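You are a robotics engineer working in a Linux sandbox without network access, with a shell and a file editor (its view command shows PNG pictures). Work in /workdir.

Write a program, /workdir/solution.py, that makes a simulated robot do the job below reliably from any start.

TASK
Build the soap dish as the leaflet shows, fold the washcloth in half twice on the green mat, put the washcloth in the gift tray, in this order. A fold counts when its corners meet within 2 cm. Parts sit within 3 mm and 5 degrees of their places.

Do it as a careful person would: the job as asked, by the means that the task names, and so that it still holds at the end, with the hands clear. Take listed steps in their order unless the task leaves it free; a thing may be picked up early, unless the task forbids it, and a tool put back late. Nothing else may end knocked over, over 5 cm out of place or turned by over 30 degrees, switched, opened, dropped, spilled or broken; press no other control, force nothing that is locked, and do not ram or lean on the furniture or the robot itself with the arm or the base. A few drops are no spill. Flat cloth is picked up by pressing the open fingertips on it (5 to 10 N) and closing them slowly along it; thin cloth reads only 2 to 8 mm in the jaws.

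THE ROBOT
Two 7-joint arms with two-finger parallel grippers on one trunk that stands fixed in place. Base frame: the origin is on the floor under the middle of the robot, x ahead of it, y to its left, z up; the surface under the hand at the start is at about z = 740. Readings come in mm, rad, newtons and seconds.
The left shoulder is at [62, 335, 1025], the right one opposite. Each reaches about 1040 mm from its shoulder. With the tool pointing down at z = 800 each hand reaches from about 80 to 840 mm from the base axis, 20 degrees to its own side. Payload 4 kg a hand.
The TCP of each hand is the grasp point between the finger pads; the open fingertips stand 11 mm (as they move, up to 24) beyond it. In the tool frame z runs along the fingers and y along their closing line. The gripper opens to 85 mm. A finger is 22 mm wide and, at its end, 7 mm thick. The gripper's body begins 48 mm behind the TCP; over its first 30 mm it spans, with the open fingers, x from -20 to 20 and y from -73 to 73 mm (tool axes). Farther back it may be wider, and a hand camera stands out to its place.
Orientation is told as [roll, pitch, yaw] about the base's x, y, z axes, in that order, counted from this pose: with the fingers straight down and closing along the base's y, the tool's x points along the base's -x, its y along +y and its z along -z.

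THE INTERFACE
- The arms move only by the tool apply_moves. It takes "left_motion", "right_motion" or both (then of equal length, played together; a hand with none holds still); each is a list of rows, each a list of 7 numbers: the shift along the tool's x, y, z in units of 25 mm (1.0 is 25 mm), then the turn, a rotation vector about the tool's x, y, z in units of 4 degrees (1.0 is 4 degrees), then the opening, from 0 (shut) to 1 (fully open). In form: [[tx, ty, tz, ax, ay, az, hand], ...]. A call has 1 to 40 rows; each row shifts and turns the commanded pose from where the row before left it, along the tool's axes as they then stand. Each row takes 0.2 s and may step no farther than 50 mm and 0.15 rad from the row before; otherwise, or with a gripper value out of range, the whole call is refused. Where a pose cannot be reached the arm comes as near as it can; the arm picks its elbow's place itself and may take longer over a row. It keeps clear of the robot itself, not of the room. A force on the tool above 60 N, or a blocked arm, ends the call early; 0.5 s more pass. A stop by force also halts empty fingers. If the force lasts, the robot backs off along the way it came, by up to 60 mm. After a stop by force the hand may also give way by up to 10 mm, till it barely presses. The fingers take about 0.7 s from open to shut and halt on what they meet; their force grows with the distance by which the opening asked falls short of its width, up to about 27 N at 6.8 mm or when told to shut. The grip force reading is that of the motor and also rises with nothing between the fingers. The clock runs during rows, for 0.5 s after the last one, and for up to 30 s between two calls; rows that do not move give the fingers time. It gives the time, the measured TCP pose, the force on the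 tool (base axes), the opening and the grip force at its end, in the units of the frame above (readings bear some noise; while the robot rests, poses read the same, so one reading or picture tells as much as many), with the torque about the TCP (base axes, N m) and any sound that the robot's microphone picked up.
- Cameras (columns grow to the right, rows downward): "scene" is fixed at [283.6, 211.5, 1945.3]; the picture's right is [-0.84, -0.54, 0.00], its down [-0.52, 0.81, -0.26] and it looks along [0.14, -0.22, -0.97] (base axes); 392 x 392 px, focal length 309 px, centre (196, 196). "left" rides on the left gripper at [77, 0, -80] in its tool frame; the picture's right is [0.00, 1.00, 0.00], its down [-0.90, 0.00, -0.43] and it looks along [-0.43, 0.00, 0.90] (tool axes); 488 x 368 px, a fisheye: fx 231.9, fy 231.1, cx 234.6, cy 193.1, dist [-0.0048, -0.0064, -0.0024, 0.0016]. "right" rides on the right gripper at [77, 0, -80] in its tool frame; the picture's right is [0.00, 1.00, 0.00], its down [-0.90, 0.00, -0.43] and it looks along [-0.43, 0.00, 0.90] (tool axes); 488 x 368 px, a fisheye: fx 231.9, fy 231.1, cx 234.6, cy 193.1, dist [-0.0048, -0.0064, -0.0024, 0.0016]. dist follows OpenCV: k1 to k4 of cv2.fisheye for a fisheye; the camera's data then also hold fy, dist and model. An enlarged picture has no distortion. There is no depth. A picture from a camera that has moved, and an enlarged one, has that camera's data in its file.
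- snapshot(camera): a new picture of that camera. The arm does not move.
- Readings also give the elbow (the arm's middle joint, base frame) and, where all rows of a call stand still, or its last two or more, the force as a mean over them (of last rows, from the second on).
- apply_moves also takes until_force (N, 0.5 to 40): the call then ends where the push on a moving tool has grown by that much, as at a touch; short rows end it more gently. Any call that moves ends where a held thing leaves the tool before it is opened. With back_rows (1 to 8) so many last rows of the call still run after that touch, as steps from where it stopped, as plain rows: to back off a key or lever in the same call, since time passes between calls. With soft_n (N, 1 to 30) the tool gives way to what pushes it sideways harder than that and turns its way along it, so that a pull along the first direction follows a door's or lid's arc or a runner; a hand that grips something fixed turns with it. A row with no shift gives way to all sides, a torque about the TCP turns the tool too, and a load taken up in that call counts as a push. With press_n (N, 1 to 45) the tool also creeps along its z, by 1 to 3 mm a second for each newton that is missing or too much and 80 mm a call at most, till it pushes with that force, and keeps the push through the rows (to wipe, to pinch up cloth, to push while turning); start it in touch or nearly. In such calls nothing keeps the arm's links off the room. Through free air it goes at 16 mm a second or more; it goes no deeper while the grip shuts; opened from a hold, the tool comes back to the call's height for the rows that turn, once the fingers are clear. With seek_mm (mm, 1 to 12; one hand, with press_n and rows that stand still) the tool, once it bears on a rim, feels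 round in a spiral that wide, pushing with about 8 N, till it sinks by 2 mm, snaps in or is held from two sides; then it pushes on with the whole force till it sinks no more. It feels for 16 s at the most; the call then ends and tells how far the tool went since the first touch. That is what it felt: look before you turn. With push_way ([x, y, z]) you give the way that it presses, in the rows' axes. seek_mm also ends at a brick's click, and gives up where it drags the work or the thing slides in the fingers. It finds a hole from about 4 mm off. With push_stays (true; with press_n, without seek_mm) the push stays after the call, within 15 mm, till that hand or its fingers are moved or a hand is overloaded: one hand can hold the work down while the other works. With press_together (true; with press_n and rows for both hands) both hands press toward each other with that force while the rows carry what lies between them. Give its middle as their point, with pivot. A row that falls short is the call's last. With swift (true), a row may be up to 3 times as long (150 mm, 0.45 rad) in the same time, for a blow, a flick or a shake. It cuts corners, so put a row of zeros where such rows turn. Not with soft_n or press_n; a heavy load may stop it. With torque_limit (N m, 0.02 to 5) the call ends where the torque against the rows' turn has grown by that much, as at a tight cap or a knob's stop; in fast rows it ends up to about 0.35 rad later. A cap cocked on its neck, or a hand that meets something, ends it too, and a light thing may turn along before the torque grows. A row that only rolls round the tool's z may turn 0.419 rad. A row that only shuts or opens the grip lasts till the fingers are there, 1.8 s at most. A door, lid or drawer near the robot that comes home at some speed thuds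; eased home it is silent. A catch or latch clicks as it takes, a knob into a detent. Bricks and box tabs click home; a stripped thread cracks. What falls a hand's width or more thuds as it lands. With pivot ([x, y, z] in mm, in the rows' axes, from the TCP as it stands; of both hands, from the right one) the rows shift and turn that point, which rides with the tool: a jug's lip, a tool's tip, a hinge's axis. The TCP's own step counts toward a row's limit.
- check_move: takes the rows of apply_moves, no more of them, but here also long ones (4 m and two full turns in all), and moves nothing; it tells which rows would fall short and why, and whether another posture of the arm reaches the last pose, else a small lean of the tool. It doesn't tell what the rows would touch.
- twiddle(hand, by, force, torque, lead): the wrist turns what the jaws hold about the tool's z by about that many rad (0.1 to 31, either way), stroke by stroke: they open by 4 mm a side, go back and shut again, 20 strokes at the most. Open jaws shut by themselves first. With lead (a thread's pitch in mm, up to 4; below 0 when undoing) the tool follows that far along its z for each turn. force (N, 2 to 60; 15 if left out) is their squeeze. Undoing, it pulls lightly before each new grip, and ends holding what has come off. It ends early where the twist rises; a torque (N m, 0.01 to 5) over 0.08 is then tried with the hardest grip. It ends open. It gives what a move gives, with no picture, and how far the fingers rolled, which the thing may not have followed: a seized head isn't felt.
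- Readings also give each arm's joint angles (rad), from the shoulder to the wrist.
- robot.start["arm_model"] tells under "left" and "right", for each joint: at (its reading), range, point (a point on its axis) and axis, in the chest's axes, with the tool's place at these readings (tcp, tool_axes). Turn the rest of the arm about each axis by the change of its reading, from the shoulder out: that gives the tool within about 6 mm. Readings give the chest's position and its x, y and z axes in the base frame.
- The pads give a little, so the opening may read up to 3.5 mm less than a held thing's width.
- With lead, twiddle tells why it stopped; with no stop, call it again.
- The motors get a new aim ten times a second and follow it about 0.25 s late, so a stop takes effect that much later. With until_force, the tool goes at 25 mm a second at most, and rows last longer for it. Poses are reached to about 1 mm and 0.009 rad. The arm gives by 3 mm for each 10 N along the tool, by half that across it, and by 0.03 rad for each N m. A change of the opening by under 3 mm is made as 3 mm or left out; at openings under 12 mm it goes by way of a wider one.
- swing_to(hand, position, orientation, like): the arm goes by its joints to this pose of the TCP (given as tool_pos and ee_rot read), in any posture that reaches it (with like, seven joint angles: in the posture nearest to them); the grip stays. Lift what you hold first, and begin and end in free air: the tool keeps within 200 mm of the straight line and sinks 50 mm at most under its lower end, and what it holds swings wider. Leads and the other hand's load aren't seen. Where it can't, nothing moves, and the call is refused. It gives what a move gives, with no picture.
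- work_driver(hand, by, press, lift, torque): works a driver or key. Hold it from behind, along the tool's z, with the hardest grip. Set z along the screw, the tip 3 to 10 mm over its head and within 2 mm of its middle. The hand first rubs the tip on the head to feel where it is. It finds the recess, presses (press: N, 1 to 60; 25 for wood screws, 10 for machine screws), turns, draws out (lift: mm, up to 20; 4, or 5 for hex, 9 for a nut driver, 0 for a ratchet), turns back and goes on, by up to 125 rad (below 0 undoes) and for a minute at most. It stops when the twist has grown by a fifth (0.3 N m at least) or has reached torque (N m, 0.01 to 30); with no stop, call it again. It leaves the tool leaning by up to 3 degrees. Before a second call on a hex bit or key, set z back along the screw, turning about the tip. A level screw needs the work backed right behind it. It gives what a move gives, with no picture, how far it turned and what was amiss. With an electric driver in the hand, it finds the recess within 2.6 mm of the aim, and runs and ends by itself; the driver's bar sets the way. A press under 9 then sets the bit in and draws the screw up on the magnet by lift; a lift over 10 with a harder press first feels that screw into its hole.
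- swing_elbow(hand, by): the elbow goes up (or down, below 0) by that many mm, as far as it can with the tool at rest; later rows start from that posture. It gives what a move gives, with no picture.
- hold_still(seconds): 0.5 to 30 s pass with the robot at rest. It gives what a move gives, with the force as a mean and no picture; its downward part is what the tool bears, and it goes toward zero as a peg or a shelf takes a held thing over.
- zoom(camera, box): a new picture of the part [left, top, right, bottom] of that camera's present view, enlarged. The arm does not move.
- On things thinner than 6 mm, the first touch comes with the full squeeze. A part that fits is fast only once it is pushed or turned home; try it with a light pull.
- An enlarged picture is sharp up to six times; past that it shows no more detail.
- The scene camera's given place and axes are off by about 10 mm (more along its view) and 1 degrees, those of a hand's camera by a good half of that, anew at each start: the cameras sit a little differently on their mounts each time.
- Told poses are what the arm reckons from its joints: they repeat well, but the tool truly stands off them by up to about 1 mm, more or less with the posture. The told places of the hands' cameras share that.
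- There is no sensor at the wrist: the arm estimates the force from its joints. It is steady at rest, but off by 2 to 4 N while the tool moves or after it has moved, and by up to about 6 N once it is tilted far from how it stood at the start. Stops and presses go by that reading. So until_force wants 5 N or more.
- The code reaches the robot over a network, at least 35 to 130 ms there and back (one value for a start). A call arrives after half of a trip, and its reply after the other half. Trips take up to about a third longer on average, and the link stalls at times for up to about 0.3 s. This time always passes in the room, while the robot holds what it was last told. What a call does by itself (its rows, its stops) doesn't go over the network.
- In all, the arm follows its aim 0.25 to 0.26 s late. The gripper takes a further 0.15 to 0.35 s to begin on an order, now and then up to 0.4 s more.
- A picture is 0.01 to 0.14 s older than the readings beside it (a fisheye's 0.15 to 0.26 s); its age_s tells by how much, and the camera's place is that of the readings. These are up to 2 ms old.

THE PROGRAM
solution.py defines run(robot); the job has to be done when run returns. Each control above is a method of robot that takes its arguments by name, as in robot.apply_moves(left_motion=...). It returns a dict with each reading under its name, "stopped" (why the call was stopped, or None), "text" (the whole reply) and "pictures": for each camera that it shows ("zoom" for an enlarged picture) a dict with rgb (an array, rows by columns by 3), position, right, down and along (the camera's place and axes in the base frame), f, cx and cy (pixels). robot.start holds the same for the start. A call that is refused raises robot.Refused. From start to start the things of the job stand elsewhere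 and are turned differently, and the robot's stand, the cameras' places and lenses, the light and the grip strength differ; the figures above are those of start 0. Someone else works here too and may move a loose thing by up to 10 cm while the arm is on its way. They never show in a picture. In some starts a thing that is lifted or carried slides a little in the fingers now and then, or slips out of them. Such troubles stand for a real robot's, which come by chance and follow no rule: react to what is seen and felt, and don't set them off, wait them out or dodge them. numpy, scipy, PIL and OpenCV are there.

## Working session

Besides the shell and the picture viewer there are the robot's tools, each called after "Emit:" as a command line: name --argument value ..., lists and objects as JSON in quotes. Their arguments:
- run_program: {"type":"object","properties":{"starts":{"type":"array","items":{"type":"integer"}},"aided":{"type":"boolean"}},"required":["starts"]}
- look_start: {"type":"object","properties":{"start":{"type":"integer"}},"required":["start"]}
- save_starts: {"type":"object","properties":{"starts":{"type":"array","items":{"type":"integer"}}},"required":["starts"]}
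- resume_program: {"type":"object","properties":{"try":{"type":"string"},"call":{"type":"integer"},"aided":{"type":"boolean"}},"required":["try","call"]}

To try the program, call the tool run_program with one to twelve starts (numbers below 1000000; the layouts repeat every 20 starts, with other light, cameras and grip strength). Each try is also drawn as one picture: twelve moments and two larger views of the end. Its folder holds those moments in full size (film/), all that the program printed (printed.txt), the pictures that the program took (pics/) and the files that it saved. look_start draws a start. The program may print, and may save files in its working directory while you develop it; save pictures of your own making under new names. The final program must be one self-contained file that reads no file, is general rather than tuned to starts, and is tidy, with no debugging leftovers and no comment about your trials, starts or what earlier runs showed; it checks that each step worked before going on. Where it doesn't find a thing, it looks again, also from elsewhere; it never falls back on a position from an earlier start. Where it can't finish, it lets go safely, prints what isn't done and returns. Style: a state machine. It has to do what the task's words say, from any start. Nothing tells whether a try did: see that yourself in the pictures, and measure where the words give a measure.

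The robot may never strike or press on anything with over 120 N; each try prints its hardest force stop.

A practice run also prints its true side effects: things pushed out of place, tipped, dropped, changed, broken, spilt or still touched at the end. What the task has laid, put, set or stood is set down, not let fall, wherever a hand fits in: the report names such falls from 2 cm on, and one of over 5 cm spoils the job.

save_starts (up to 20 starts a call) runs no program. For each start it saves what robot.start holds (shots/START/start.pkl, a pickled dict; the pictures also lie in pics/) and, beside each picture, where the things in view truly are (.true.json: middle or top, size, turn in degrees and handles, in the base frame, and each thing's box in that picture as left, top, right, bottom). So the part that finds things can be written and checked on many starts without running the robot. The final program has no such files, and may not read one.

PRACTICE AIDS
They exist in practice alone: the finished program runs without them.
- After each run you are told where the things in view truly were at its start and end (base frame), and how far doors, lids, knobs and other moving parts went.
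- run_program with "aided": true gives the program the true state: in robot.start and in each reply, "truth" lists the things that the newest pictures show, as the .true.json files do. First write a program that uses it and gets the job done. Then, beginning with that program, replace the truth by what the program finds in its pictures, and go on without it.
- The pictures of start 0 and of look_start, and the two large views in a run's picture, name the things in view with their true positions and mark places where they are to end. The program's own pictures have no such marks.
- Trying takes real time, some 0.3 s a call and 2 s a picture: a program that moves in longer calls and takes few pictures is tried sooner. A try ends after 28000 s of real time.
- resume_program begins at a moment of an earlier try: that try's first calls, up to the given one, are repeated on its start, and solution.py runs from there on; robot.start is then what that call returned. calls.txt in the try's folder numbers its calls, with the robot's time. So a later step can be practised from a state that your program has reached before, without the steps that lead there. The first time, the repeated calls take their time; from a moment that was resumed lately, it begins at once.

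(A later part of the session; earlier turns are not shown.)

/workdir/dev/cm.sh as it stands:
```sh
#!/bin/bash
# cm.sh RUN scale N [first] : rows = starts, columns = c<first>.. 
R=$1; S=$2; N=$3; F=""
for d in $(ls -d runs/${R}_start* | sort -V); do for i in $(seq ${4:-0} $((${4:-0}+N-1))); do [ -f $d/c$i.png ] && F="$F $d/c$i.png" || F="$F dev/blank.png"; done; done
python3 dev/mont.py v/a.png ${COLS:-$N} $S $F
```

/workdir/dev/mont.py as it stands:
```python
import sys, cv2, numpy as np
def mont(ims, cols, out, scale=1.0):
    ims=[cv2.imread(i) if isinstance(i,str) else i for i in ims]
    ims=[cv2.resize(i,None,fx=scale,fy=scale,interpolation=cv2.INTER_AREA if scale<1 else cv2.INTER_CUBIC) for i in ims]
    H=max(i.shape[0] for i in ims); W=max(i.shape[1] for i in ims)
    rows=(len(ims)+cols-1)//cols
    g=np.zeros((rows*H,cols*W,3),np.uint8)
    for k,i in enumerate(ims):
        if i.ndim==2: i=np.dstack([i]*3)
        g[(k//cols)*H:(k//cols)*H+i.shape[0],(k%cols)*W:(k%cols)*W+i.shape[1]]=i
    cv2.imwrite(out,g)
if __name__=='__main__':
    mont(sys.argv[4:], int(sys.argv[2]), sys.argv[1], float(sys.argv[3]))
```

Emit:
run_program --starts '[24,25,26,27,28,29,30,31,32,33,34,35]' --aided true

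```text
start 24: the program ran to its end; ended at 150 s after 68 calls; force stops 0; side effects: none; picture: runs/041_start24/film.png
truly, at the start (base frame, mm): soap dish frame middle [507.0, -84.0, 748.0], turned -89.0 degrees; wooden slat middle [628.0, -110.0, 754.0], turned -180.0 degrees; wooden slat middle [628.0, -148.0, 754.0], turned -180.0 degrees; wooden slat middle [628.0, -186.0, 754.0], turned -180.0 degrees; wooden slat middle [628.0, -224.0, 754.0], turned -180.0 degrees; wooden slat middle [628.0, -262.0, 754.0], turned -180.0 degrees; wooden slat middle [628.0, -300.0, 754.0], turned -180.0 degrees; violet soap bar middle [721.0, -205.0, 757.0], turned -90.0 degrees; washcloth middle [626.0, 342.0, 759.0], its own corners [[645.0, 274.0, 743.0], [563.0, 369.0, 744.0], [589.0, 466.0, 743.0], [735.0, 295.0, 744.0]], 37% lying open; green mat top [784.0, 20.0, 740.0], turned 90.0 degrees; gift tray top [674.0, -205.0, 745.0], turned -90.0 degrees; gift tray middle [674.0, -205.0, 752.0], turned -90.0 degrees
truly, at the end (base frame, mm): soap dish frame middle [507.0, -84.0, 748.0], turned -89.0 degrees; wooden slat middle [628.0, -110.0, 754.0], turned -180.0 degrees; wooden slat middle [628.0, -148.0, 754.0], turned -180.0 degrees; wooden slat middle [628.0, -186.0, 754.0], turned -180.0 degrees; wooden slat middle [628.0, -224.0, 754.0], turned -180.0 degrees; wooden slat middle [628.0, -262.0, 754.0], turned -180.0 degrees; wooden slat middle [628.0, -300.0, 754.0], turned -180.0 degrees; violet soap bar middle [721.0, -205.0, 757.0], turned -90.0 degrees; washcloth middle [648.0, 101.0, 754.0], its own corners [[709.0, 37.0, 744.0], [712.0, 35.0, 754.0], [700.0, 42.0, 770.0], [715.0, 51.0, 743.0]], 27% lying open; green mat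 top [784.0, 20.0, 740.0], turned 90.0 degrees; gift tray top [674.0, -205.0, 745.0], turned -90.0 degrees; gift tray middle [674.0, -205.0, 752.0], turned -90.0 degrees

start 25: the program ran to its end; ended at 146 s after 66 calls; force stops 0; side effects: none; picture: runs/041_start25/film.png
truly, at the start (base frame, mm): soap dish frame middle [434.0, -139.0, 748.0], turned -86.0 degrees; wooden slat middle [681.0, -355.0, 754.0], turned -11.0 degrees; wooden slat middle [688.0, -318.0, 754.0], turned -11.0 degrees; wooden slat middle [695.0, -281.0, 754.0], turned -11.0 degrees; wooden slat middle [702.0, -243.0, 754.0], turned -11.0 degrees; wooden slat middle [709.0, -206.0, 754.0], turned -11.0 degrees; wooden slat middle [717.0, -169.0, 754.0], turned -11.0 degrees; violet soap bar middle [608.0, -245.0, 757.0], turned 79.0 degrees; washcloth middle [510.0, 292.0, 759.0], its own corners [[559.0, 238.0, 743.0], [463.0, 286.0, 743.0], [424.0, 389.0, 750.0], [633.0, 325.0, 745.0]], 43% lying open; green mat top [734.0, -30.0, 740.0], turned 90.0 degrees; gift tray top [654.0, -253.0, 745.0], turned 79.0 degrees; gift tray middle [654.0, -253.0, 752.0], turned 79.0 degrees
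truly, at the end (base frame, mm): soap dish frame middle [434.0, -139.0, 748.0], turned -86.0 degrees; wooden slat middle [681.0, -355.0, 754.0], turned -11.0 degrees; wooden slat middle [688.0, -318.0, 754.0], turned -11.0 degrees; wooden slat middle [695.0, -281.0, 754.0], turned -11.0 degrees; wooden slat middle [702.0, -243.0, 754.0], turned -11.0 degrees; wooden slat middle [709.0, -206.0, 754.0], turned -11.0 degrees; wooden slat middle [717.0, -169.0, 754.0], turned -11.0 degrees; violet soap bar middle [608.0, -245.0, 757.0], turned 79.0 degrees; washcloth middle [596.0, 52.0, 753.0], its own corners [[648.0, -12.0, 749.0], [664.0, -12.0, 750.0], [642.0, -5.0, 770.0], [656.0, -11.0, 743.0]], 27% lying open; green mat top [734.0, -30.0, 740.0], turned 90.0 degrees; gift tray top [654.0, -253.0, 745.0], turned 79.0 degrees; gift tray middle [654.0, -253.0, 752.0], turned 79.0 degrees

start 26: the program ran to its end; ended at 136 s after 66 calls; force stops 0; side effects: none; picture: runs/041_start26/film.png
truly, at the start (base frame, mm): soap dish frame middle [440.0, -342.0, 748.0], turned -93.0 degrees; wooden slat middle [583.0, -227.0, 754.0], turned -167.0 degrees; wooden slat middle [592.0, -264.0, 754.0], turned -167.0 degrees; wooden slat middle [600.0, -301.0, 754.0], turned -167.0 degrees; wooden slat middle [608.0, -338.0, 754.0], turned -167.0 degrees; wooden slat middle [617.0, -376.0, 754.0], turned -167.0 degrees; wooden slat middle [625.0, -413.0, 754.0], turned -167.0 degrees; violet soap bar middle [695.0, -299.0, 757.0], turned -77.0 degrees; washcloth middle [556.0, 181.0, 759.0], its own corners [[615.0, 139.0, 743.0], [512.0, 170.0, 743.0], [454.0, 273.0, 747.0], [681.0, 227.0, 745.0]], 44% lying open; green mat top [734.0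, -130.0, 740.0], turned 90.0 degrees; gift tray top [649.0, -310.0, 745.0], turned -77.0 degrees; gift tray middle [649.0, -310.0, 752.0], turned -77.0 degrees
truly, at the end (base frame, mm): soap dish frame middle [440.0, -342.0, 748.0], turned -93.0 degrees; wooden slat middle [583.0, -227.0, 754.0], turned -167.0 degrees; wooden slat middle [592.0, -264.0, 754.0], turned -167.0 degrees; wooden slat middle [600.0, -301.0, 754.0], turned -167.0 degrees; wooden slat middle [608.0, -338.0, 754.0], turned -167.0 degrees; wooden slat middle [617.0, -376.0, 754.0], turned -167.0 degrees; wooden slat middle [625.0, -413.0, 754.0], turned -167.0 degrees; violet soap bar middle [695.0, -299.0, 757.0], turned -77.0 degrees; washcloth middle [599.0, -43.0, 754.0], its own corners [[645.0, -119.0, 749.0], [661.0, -105.0, 747.0], [636.0, -98.0, 772.0], [656.0, -115.0, 744.0]], 28% lying open; green mat top [734.0, -130.0, 740.0], turned 90.0 degrees; gift tray top [649.0, -310.0, 745.0], turned -77.0 degrees; gift tray middle [649.0, -310.0, 752.0], turned -77.0 degrees

start 27: the program ran to its end; ended at 145 s after 66 calls; force stops 0; side effects: none; picture: runs/041_start27/film.png
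truly, at the start (base frame, mm): soap dish frame middle [381.0, -215.0, 748.0], turned 58.0 degrees; wooden slat middle [648.0, -299.0, 754.0], turned -4.0 degrees; wooden slat middle [650.0, -261.0, 754.0], turned -4.0 degrees; wooden slat middle [653.0, -223.0, 754.0], turned -4.0 degrees; wooden slat middle [656.0, -185.0, 754.0], turned -4.0 degrees; wooden slat middle [659.0, -147.0, 754.0], turned -4.0 degrees; wooden slat middle [661.0, -109.0, 754.0], turned -4.0 degrees; violet soap bar middle [562.0, -197.0, 757.0], turned 86.0 degrees; washcloth middle [552.0, 328.0, 760.0], its own corners [[601.0, 277.0, 743.0], [506.0, 330.0, 743.0], [472.0, 438.0, 748.0], [681.0, 342.0, 745.0]], 41% lying open; green mat top [684.0, 20.0, 740.0], turned 90.0 degrees; gift tray top [609.0, -201.0, 745.0], turned 86.0 degrees; gift tray middle [609.0, -201.0, 752.0], turned 86.0 degrees
truly, at the end (base frame, mm): soap dish frame middle [381.0, -215.0, 748.0], turned 58.0 degrees; wooden slat middle [648.0, -299.0, 754.0], turned -4.0 degrees; wooden slat middle [650.0, -261.0, 754.0], turned -4.0 degrees; wooden slat middle [653.0, -223.0, 754.0], turned -4.0 degrees; wooden slat middle [656.0, -185.0, 754.0], turned -4.0 degrees; wooden slat middle [659.0, -147.0, 754.0], turned -4.0 degrees; wooden slat middle [661.0, -109.0, 754.0], turned -4.0 degrees; violet soap bar middle [562.0, -197.0, 757.0], turned 86.0 degrees; washcloth middle [544.0, 45.0, 753.0], its own corners [[590.0, -28.0, 748.0], [599.0, -27.0, 752.0], [596.0, -16.0, 770.0], [600.0, -20.0, 744.0]], 28% lying open; green mat top [684.0, 20.0, 740.0], turned 90.0 degrees; gift tray top [609.0, -201.0, 745.0], turned 86.0 degrees; gift tray middle [609.0, -201.0, 752.0], turned 86.0 degrees; wing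 nut middle [611.0, -550.0, 758.0], turned -180.0 degrees; wing nut middle [611.0, -600.0, 758.0], turned -180.0 degrees; wing nut middle [611.0, -650.0, 758.0], turned -180.0 degrees

start 28: the program ran to its end; ended at 147 s after 66 calls; force stops 0; side effects: none; picture: runs/041_start28/film.png
truly, at the start (base frame, mm): soap dish frame middle [332.0, -293.0, 748.0], turned -84.0 degrees; wooden slat middle [486.0, -311.0, 754.0], turned 179.0 degrees; wooden slat middle [485.0, -349.0, 754.0], turned 179.0 degrees; wooden slat middle [485.0, -387.0, 754.0], turned 179.0 degrees; wooden slat middle [484.0, -425.0, 754.0], turned 179.0 degrees; wooden slat middle [484.0, -463.0, 754.0], turned 179.0 degrees; wooden slat middle [483.0, -501.0, 754.0], turned 179.0 degrees; violet soap bar middle [577.0, -407.0, 757.0], turned -91.0 degrees; washcloth middle [504.0, 182.0, 759.0], its own corners [[553.0, 131.0, 743.0], [456.0, 179.0, 743.0], [421.0, 283.0, 749.0], [627.0, 210.0, 745.0]], 42% lying open; green mat top [634.0, -180.0, 740.0], turned 90.0 degrees; gift tray top [530.0, -407.0, 745.0], turned -91.0 degrees; gift tray middle [530.0, -407.0, 752.0], turned -91.0 degrees; wing nut middle [561.0, -750.0, 758.0], turned -180.0 degrees
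truly, at the end (base frame, mm): soap dish frame middle [332.0, -293.0, 748.0], turned -84.0 degrees; wooden slat middle [486.0, -311.0, 754.0], turned 179.0 degrees; wooden slat middle [485.0, -349.0, 754.0], turned 179.0 degrees; wooden slat middle [485.0, -387.0, 754.0], turned 179.0 degrees; wooden slat middle [484.0, -425.0, 754.0], turned 179.0 degrees; wooden slat middle [484.0, -463.0, 754.0], turned 179.0 degrees; wooden slat middle [483.0, -501.0, 754.0], turned 179.0 degrees; violet soap bar middle [577.0, -407.0, 757.0], turned -91.0 degrees; washcloth middle [541.0, -46.0, 753.0], its own corners [[588.0, -110.0, 749.0], [604.0, -114.0, 744.0], [607.0, -99.0, 761.0], [605.0, -104.0, 743.0]], 28% lying open; green mat top [634.0, -180.0, 740.0], turned 90.0 degrees; gift tray top [530.0, -407.0, 745.0], turned -91.0 degrees; gift tray middle [530.0, -407.0, 752.0], turned -91.0 degrees; leaflet middle [820.0, -179.0, 873.0], turned -107.0 degrees

start 29: the program ran to its end; ended at 141 s after 66 calls; force stops 0; side effects: none; picture: runs/041_start29/film.png
truly, at the start (base frame, mm): soap dish frame middle [384.0, -295.0, 748.0], turned -105.0 degrees; wooden slat middle [542.0, -210.0, 754.0], turned -179.0 degrees; wooden slat middle [542.0, -248.0, 754.0], turned -179.0 degrees; wooden slat middle [543.0, -286.0, 754.0], turned -179.0 degrees; wooden slat middle [544.0, -324.0, 754.0], turned -179.0 degrees; wooden slat middle [544.0, -362.0, 754.0], turned -179.0 degrees; wooden slat middle [545.0, -400.0, 754.0], turned -179.0 degrees; violet soap bar middle [636.0, -304.0, 757.0], turned -89.0 degrees; washcloth middle [515.0, 217.0, 761.0], its own corners [[556.0, 159.0, 743.0], [473.0, 228.0, 743.0], [458.0, 340.0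, 750.0], [638.0, 212.0, 745.0]], 40% lying open; green mat top [684.0, -80.0, 740.0], turned 90.0 degrees; gift tray top [589.0, -304.0, 745.0], turned -89.0 degrees; gift tray middle [589.0, -304.0, 752.0], turned -89.0 degrees; leaflet middle [831.0, -76.0, 873.0], turned -93.0 degrees
truly, at the end (base frame, mm): soap dish frame middle [384.0, -295.0, 748.0], turned -105.0 degrees; wooden slat middle [542.0, -210.0, 754.0], turned -179.0 degrees; wooden slat middle [542.0, -248.0, 754.0], turned -179.0 degrees; wooden slat middle [543.0, -286.0, 754.0], turned -179.0 degrees; wooden slat middle [544.0, -324.0, 754.0], turned -179.0 degrees; wooden slat middle [544.0, -362.0, 754.0], turned -179.0 degrees; wooden slat middle [545.0, -400.0, 754.0], turned -179.0 degrees; violet soap bar middle [636.0, -304.0, 757.0], turned -89.0 degrees; washcloth middle [552.0, -45.0, 753.0], its own corners [[595.0, -120.0, 749.0], [615.0, -110.0, 747.0], [596.0, -103.0, 770.0], [605.0, -116.0, 744.0]], 28% lying open; green mat top [684.0, -80.0, 740.0], turned 90.0 degrees; gift tray top [589.0, -304.0, 745.0], turned -89.0 degrees; gift tray middle [589.0, -304.0, 752.0], turned -89.0 degrees; leaflet middle [831.0, -76.0, 873.0], turned -93.0 degrees; wing nut middle [611.0, -650.0, 758.0], turned -180.0 degrees

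start 30: the program ran to its end; ended at 150 s after 68 calls; force stops 0; side effects: none; picture: runs/041_start30/film.png
truly, at the start (base frame, mm): soap dish frame middle [537.0, -375.0, 748.0], turned -96.0 degrees; wooden slat middle [673.0, -272.0, 754.0], turned -175.0 degrees; wooden slat middle [676.0, -309.0, 754.0], turned -175.0 degrees; wooden slat middle [680.0, -347.0, 754.0], turned -175.0 degrees; wooden slat middle [683.0, -385.0, 754.0], turned -175.0 degrees; wooden slat middle [686.0, -423.0, 754.0], turned -175.0 degrees; wooden slat middle [689.0, -461.0, 754.0], turned -175.0 degrees; violet soap bar middle [774.0, -358.0, 757.0], turned -85.0 degrees; washcloth middle [702.0, 209.0, 760.0], its own corners [[723.0, 136.0, 743.0], [650.0, 234.0, 743.0], [668.0, 335.0, 743.0], [809.0, 149.0, 744.0]], 40% lying open; green mat top [834.0, -130.0, 740.0], turned 90.0 degrees; gift tray top [727.0, -362.0, 745.0], turned -85.0 degrees; gift tray middle [727.0, -362.0, 752.0], turned -85.0 degrees
truly, at the end (base frame, mm): soap dish frame middle [537.0, -375.0, 748.0], turned -96.0 degrees; wooden slat middle [673.0, -272.0, 754.0], turned -175.0 degrees; wooden slat middle [676.0, -309.0, 754.0], turned -175.0 degrees; wooden slat middle [680.0, -347.0, 754.0], turned -175.0 degrees; wooden slat middle [683.0, -385.0, 754.0], turned -175.0 degrees; wooden slat middle [686.0, -423.0, 754.0], turned -175.0 degrees; wooden slat middle [689.0, -461.0, 754.0], turned -175.0 degrees; violet soap bar middle [774.0, -358.0, 757.0], turned -85.0 degrees; washcloth middle [688.0, -46.0, 752.0], its own corners [[747.0, -112.0, 746.0], [753.0, -112.0, 752.0], [730.0, -104.0, 770.0], [751.0, -103.0, 743.0]], 27% lying open; green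 mat top [834.0, -130.0, 740.0], turned 90.0 degrees; gift tray top [727.0, -362.0, 745.0], turned -85.0 degrees; gift tray middle [727.0, -362.0, 752.0], turned -85.0 degrees

start 31: the program ran to its end; ended at 137 s after 66 calls; force stops 0; side effects: none; picture: runs/041_start31/film.png
truly, at the start (base frame, mm): soap dish frame middle [338.0, -264.0, 748.0], turned -81.0 degrees; wooden slat middle [478.0, -260.0, 754.0], turned 180.0 degrees; wooden slat middle [478.0, -298.0, 754.0], turned 180.0 degrees; wooden slat middle [478.0, -336.0, 754.0], turned 180.0 degrees; wooden slat middle [478.0, -374.0, 754.0], turned 180.0 degrees; wooden slat middle [478.0, -412.0, 754.0], turned 180.0 degrees; wooden slat middle [478.0, -450.0, 754.0], turned 180.0 degrees; violet soap bar middle [571.0, -355.0, 757.0], turned -90.0 degrees; washcloth middle [455.0, 195.0, 759.0], its own corners [[515.0, 155.0, 743.0], [397.0, 172.0, 744.0], [344.0, 257.0, 745.0], [568.0, 236.0, 744.0]], 38% lying open; green mat top [634.0, -130.0, 740.0], turned 90.0 degrees; gift tray top [524.0, -355.0, 745.0], turned -90.0 degrees; gift tray middle [524.0, -355.0, 752.0], turned -90.0 degrees; wing nut middle [561.0, -700.0, 758.0], turned 180.0 degrees; wing nut middle [561.0, -750.0, 758.0], turned 180.0 degrees; short wall middle [709.0, -700.0, 773.0], turned 180.0 degrees
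truly, at the end (base frame, mm): soap dish frame middle [338.0, -264.0, 748.0], turned -81.0 degrees; wooden slat middle [478.0, -260.0, 754.0], turned 180.0 degrees; wooden slat middle [478.0, -298.0, 754.0], turned 180.0 degrees; wooden slat middle [478.0, -336.0, 754.0], turned 180.0 degrees; wooden slat middle [478.0, -374.0, 754.0], turned 180.0 degrees; wooden slat middle [478.0, -412.0, 754.0], turned 180.0 degrees; wooden slat middle [478.0, -450.0, 754.0], turned 180.0 degrees; violet soap bar middle [571.0, -355.0, 757.0], turned -90.0 degrees; washcloth middle [562.0, -47.0, 752.0], its own corners [[622.0, -107.0, 748.0], [630.0, -112.0, 750.0], [615.0, -100.0, 769.0], [626.0, -103.0, 743.0]], 28% lying open; green mat top [634.0, -130.0, 740.0], turned 90.0 degrees; gift tray top [524.0, -355.0, 745.0], turned -90.0 degrees; gift tray middle [524.0, -355.0, 752.0], turned -90.0 degrees; leaflet middle [785.0, -50.0, 873.0], turned -85.0 degrees; wing nut middle [561.0, -700.0, 758.0], turned 180.0 degrees

start 32: the program ran to its end; ended at 137 s after 66 calls; force stops 0; side effects: none; picture: runs/041_start32/film.png
truly, at the start (base frame, mm): soap dish frame middle [420.0, -295.0, 748.0], turned -84.0 degrees; wooden slat middle [740.0, -215.0, 754.0], turned 95.0 degrees; wooden slat middle [702.0, -218.0, 754.0], turned 95.0 degrees; wooden slat middle [664.0, -222.0, 754.0], turned 95.0 degrees; wooden slat middle [626.0, -225.0, 754.0], turned 95.0 degrees; wooden slat middle [588.0, -228.0, 754.0], turned 95.0 degrees; wooden slat middle [550.0, -231.0, 754.0], turned 95.0 degrees; violet soap bar middle [653.0, -316.0, 757.0], turned -175.0 degrees; washcloth middle [608.0, 115.0, 761.0], its own corners [[644.0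, 52.0, 743.0], [566.0, 126.0, 743.0], [558.0, 240.0, 747.0], [733.0, 107.0, 745.0]], 40% lying open; green mat top [734.0, -180.0, 740.0], turned 90.0 degrees; gift tray top [649.0, -269.0, 745.0], turned -175.0 degrees; gift tray middle [649.0, -269.0, 752.0], turned -175.0 degrees
truly, at the end (base frame, mm): soap dish frame middle [420.0, -295.0, 748.0], turned -84.0 degrees; wooden slat middle [740.0, -215.0, 754.0], turned 95.0 degrees; wooden slat middle [702.0, -218.0, 754.0], turned 95.0 degrees; wooden slat middle [664.0, -222.0, 754.0], turned 95.0 degrees; wooden slat middle [626.0, -225.0, 754.0], turned 95.0 degrees; wooden slat middle [588.0, -228.0, 754.0], turned 95.0 degrees; wooden slat middle [550.0, -231.0, 754.0], turned 95.0 degrees; violet soap bar middle [653.0, -316.0, 757.0], turned -175.0 degrees; washcloth middle [593.0, -38.0, 752.0], its own corners [[646.0, -102.0, 749.0], [648.0, -109.0, 755.0], [661.0, -88.0, 762.0], [657.0, -101.0, 745.0]], 28% lying open; green mat top [734.0, -180.0, 740.0], turned 90.0 degrees; gift tray top [649.0, -269.0, 745.0], turned -175.0 degrees; gift tray middle [649.0, -269.0, 752.0], turned -175.0 degrees

start 33: the program ran to its end; ended at 180 s after 79 calls; force stops 0; side effects: none; picture: runs/041_start33/film.png
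truly, at the start (base frame, mm): soap dish frame middle [374.0, -292.0, 748.0], turned -117.0 degrees; wooden slat middle [528.0, -210.0, 754.0], turned -180.0 degrees; wooden slat middle [528.0, -248.0, 754.0], turned -180.0 degrees; wooden slat middle [528.0, -286.0, 754.0], turned -180.0 degrees; wooden slat middle [528.0, -324.0, 754.0], turned -180.0 degrees; wooden slat middle [528.0, -362.0, 754.0], turned -180.0 degrees; wooden slat middle [528.0, -400.0, 754.0], turned -180.0 degrees; violet soap bar middle [621.0, -305.0, 757.0], turned -90.0 degrees; washcloth middle [547.0, 229.0, 761.0], its own corners [[601.0, 184.0, 743.0], [501.0, 229.0, 743.0], [453.0, 320.0, 750.0], [668.0, 263.0, 745.0]], 39% lying open; green mat top [684.0, -80.0, 740.0], turned 90.0 degrees; gift tray top [574.0, -305.0, 745.0], turned -90.0 degrees; gift tray middle [574.0, -305.0, 752.0], turned -90.0 degrees
truly, at the end (base frame, mm): soap dish frame middle [374.0, -292.0, 748.0], turned -117.0 degrees; wooden slat middle [528.0, -210.0, 754.0], turned -180.0 degrees; wooden slat middle [528.0, -248.0, 754.0], turned -180.0 degrees; wooden slat middle [528.0, -286.0, 754.0], turned -180.0 degrees; wooden slat middle [528.0, -324.0, 754.0], turned -180.0 degrees; wooden slat middle [528.0, -362.0, 754.0], turned -180.0 degrees; wooden slat middle [528.0, -400.0, 754.0], turned -180.0 degrees; violet soap bar middle [621.0, -305.0, 757.0], turned -90.0 degrees; washcloth middle [550.0, 23.0, 746.0], its own corners [[612.0, -115.0, 752.0], [610.0, 145.0, 760.0], [610.0, 161.0, 743.0], [615.0, -102.0, 747.0]], 52% lying open; green mat top [684.0, -80.0, 740.0], turned 90.0 degrees; gift tray top [574.0, -305.0, 745.0], turned -90.0 degrees; gift tray middle [574.0, -305.0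, 752.0], turned -90.0 degrees; leaflet middle [895.0, 3.0, 873.0], turned -79.0 degrees

start 34: the program ran to its end; ended at 143 s after 66 calls; force stops 0; side effects: none; picture: runs/041_start34/film.png
truly, at the start (base frame, mm): soap dish frame middle [377.0, -307.0, 748.0], turned 67.0 degrees; wooden slat middle [667.0, -502.0, 754.0], turned 11.0 degrees; wooden slat middle [660.0, -465.0, 754.0], turned 11.0 degrees; wooden slat middle [653.0, -427.0, 754.0], turned 11.0 degrees; wooden slat middle [646.0, -390.0, 754.0], turned 11.0 degrees; wooden slat middle [639.0, -352.0, 754.0], turned 11.0 degrees; wooden slat middle [632.0, -315.0, 754.0], turned 11.0 degrees; violet soap bar middle [558.0, -426.0, 757.0], turned 101.0 degrees; washcloth middle [492.0, 148.0, 760.0], its own corners [[525.0, 86.0, 743.0], [447.0, 159.0, 743.0], [440.0, 275.0, 748.0], [615.0, 151.0, 745.0]], 41% lying open; green mat top [684.0, -180.0, 740.0], turned 90.0 degrees; gift tray top [604.0, -417.0, 745.0], turned 101.0 degrees; gift tray middle [604.0, -417.0, 752.0], turned 101.0 degrees; wing nut middle [611.0, -750.0, 758.0], turned -180.0 degrees; wing nut middle [611.0, -800.0, 758.0], turned -180.0 degrees; short wall middle [759.0, -750.0, 773.0], turned -180.0 degrees; wing nut middle [611.0, -850.0, 758.0], turned -180.0 degrees
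truly, at the end (base frame, mm): soap dish frame middle [377.0, -307.0, 748.0], turned 67.0 degrees; wooden slat middle [667.0, -502.0, 754.0], turned 11.0 degrees; wooden slat middle [660.0, -465.0, 754.0], turned 11.0 degrees; wooden slat middle [653.0, -427.0, 754.0], turned 11.0 degrees; wooden slat middle [646.0, -390.0, 754.0], turned 11.0 degrees; wooden slat middle [639.0, -352.0, 754.0], turned 11.0 degrees; wooden slat middle [632.0, -315.0, 754.0], turned 11.0 degrees; violet soap bar middle [558.0, -426.0, 757.0], turned 101.0 degrees; washcloth middle [550.0, -45.0, 752.0], its own corners [[607.0, -113.0, 748.0], [611.0, -113.0, 753.0], [594.0, -103.0, 768.0], [609.0, -110.0, 743.0]], 27% lying open; green mat top [684.0, -180.0, 740.0], turned 90.0 degrees; gift tray top [604.0, -417.0, 745.0], turned 101.0 degrees; gift tray middle [604.0, -417.0, 752.0], turned 101.0 degrees

start 35: the program ran to its end; ended at 148 s after 66 calls; force stops 0; side effects: none; picture: runs/041_start35/film.png
truly, at the start (base frame, mm): soap dish frame middle [370.0, -263.0, 748.0], turned -112.0 degrees; wooden slat middle [526.0, -215.0, 754.0], turned 178.0 degrees; wooden slat middle [525.0, -253.0, 754.0], turned 178.0 degrees; wooden slat middle [524.0, -291.0, 754.0], turned 178.0 degrees; wooden slat middle [522.0, -329.0, 754.0], turned 178.0 degrees; wooden slat middle [521.0, -367.0, 754.0], turned 178.0 degrees; wooden slat middle [520.0, -405.0, 754.0], turned 178.0 degrees; violet soap bar middle [616.0, -313.0, 757.0], turned -92.0 degrees; washcloth middle [486.0, 221.0, 760.0], its own corners [[506.0, 152.0, 743.0], [423.0, 248.0, 744.0], [451.0, 346.0, 743.0], [595.0, 173.0, 744.0]], 38% lying open; green mat top [684.0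, -80.0, 740.0], turned 90.0 degrees; gift tray top [569.0, -312.0, 745.0], turned -92.0 degrees; gift tray middle [569.0, -312.0, 752.0], turned -92.0 degrees; leaflet middle [875.0, 12.0, 873.0], turned -105.0 degrees
truly, at the end (base frame, mm): soap dish frame middle [370.0, -263.0, 748.0], turned -112.0 degrees; wooden slat middle [526.0, -215.0, 754.0], turned 178.0 degrees; wooden slat middle [525.0, -253.0, 754.0], turned 178.0 degrees; wooden slat middle [524.0, -291.0, 754.0], turned 178.0 degrees; wooden slat middle [522.0, -329.0, 754.0], turned 178.0 degrees; wooden slat middle [521.0, -367.0, 754.0], turned 178.0 degrees; wooden slat middle [520.0, -405.0, 754.0], turned 178.0 degrees; violet soap bar middle [616.0, -313.0, 757.0], turned -92.0 degrees; washcloth middle [553.0, -48.0, 753.0], its own corners [[613.0, -110.0, 748.0], [621.0, -105.0, 750.0], [611.0, -97.0, 771.0], [619.0, -106.0, 744.0]], 26% lying open; green mat top [684.0, -80.0, 740.0], turned 90.0 degrees; gift tray top [569.0, -312.0, 745.0], turned -92.0 degrees; gift tray middle [569.0, -312.0, 752.0], turned -92.0 degrees; leaflet middle [875.0, 12.0, 873.0], turned -105.0 degrees; wing nut middle [611.0, -650.0, 758.0], turned -180.0 degrees
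```

```bash
cd /workdir; python3 dev/fs.py 041; COLS=6 bash dev/cm.sh 041 0.5 1 3
```

```text
24: F1 w4.3/2.8 R -8,-13,0 L 9,-16,17 slid 1,-1 -13,1 | w7.8 21 -6,-14 41 -15,-9,27 34 12,-7 tot 21 S17
25: F1 w3.6/3.1 R -8,-1,8 L -4,-15,20 slid -5,-5 1,0 | w6.0 21 -8,-1 41 -14,6,27 34 22,-7 tot 8 S23
26: F1 w4.1/3.2 R -11,-5,5 L -12,-23,24 slid -3,-4 0,0 | w6.5 21 -11,-4 41 -20,17,28 34 25,-7 tot 11 S26
27: F1 w4.0/2.9 R -9,-9,4 L -4,-13,18 slid -11,-6 0,1 | w6.5 21 -10,-8 41 -4,4,26 34 3,-11 tot 19 S13
28: F1 w4.8/2.4 R -18,-4,14 L -5,-20,23 slid 2,-1 -2,2 | w7.2 21 -17,-6 41 2,5,18 34 -3,-15 tot 21 S22
29: F1 w4.3/2.6 R -10,-5,5 L -11,-21,24 slid -5,-3 -3,0 | w6.9 21 -10,-4 41 -9,13,26 34 19,-7 tot 11 S22
30: F1 w4.8/4.4 R -5,-8,4 L 2,-15,17 slid 0,-2 -4,2 | w6.9 21 -4,-9 41 -21,-1,27 34 23,-8 tot 17 S24
31: F1 w4.0/3.5 R -4,-3,5 L -7,-16,24 slid -5,-6 -2,-3 | w7.2 21 -4,-4 41 -11,3,26 34 15,-12 tot 16 S19
32: F1 w4.0/3.2 R -11,-1,5 L -17,-15,23 slid -7,-7 5,-5 | w10.5 21 -11,-1 41 4,13,17 34 -13,-21 tot 22 S25
33:
34: F1 w4.0/2.6 R -2,-3,5 L -8,-18,21 slid -2,-3 0,-2 | w7.3 21 -2,-3 41 -15,7,25 34 17,-10 tot 13 S20
35: F1 w4.2/3.4 R -7,-3,4 L -13,-20,24 slid -5,-5 -1,-2 | w7.2 21 -6,-4 41 -8,9,27 34 10,-8 tot 12 S13
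```

```bash
cd /workdir; ls; ls src dev; wc -l src/*
```

```text
__pycache__
dev
pics
runs
shots
solution.py
src
src_bak_0910
start0
v
dev:
base.py
blank.png
build.sh
c1.py
c2.py
c3.py
c4.py
c5.py
c6.py
c7.py
c8.py
cl.sh
cm.sh
colstat.py
e1.py
e2.py
e3.py
e4.py
e5.py
ff.sh
fitframe.py
fitframe2.py
fitframe3.py
fl.sh
fs.py
grid1.py
hook.py
lg.sh
m.sh
mont.py
off.py
pk.py
pk.sh
r.py
r2.py
sn.sh
t1.py
t2.py
t3.py
t4.py
v.py

src:
s10_head.py
s15_world.py
s20_vision.py
s25_plan.py
s27_shapes.py
s30_arms.py
s40_dish.py
s50_outline.py
s60_cloth.py
s90_job.py
   72 src/s10_head.py
   26 src/s15_world.py
  129 src/s20_vision.py
   89 src/s25_plan.py
  179 src/s27_shapes.py
  135 src/s30_arms.py
  375 src/s40_dish.py
  107 src/s50_outline.py
  344 src/s60_cloth.py
   83 src/s90_job.py
 1539 total
```

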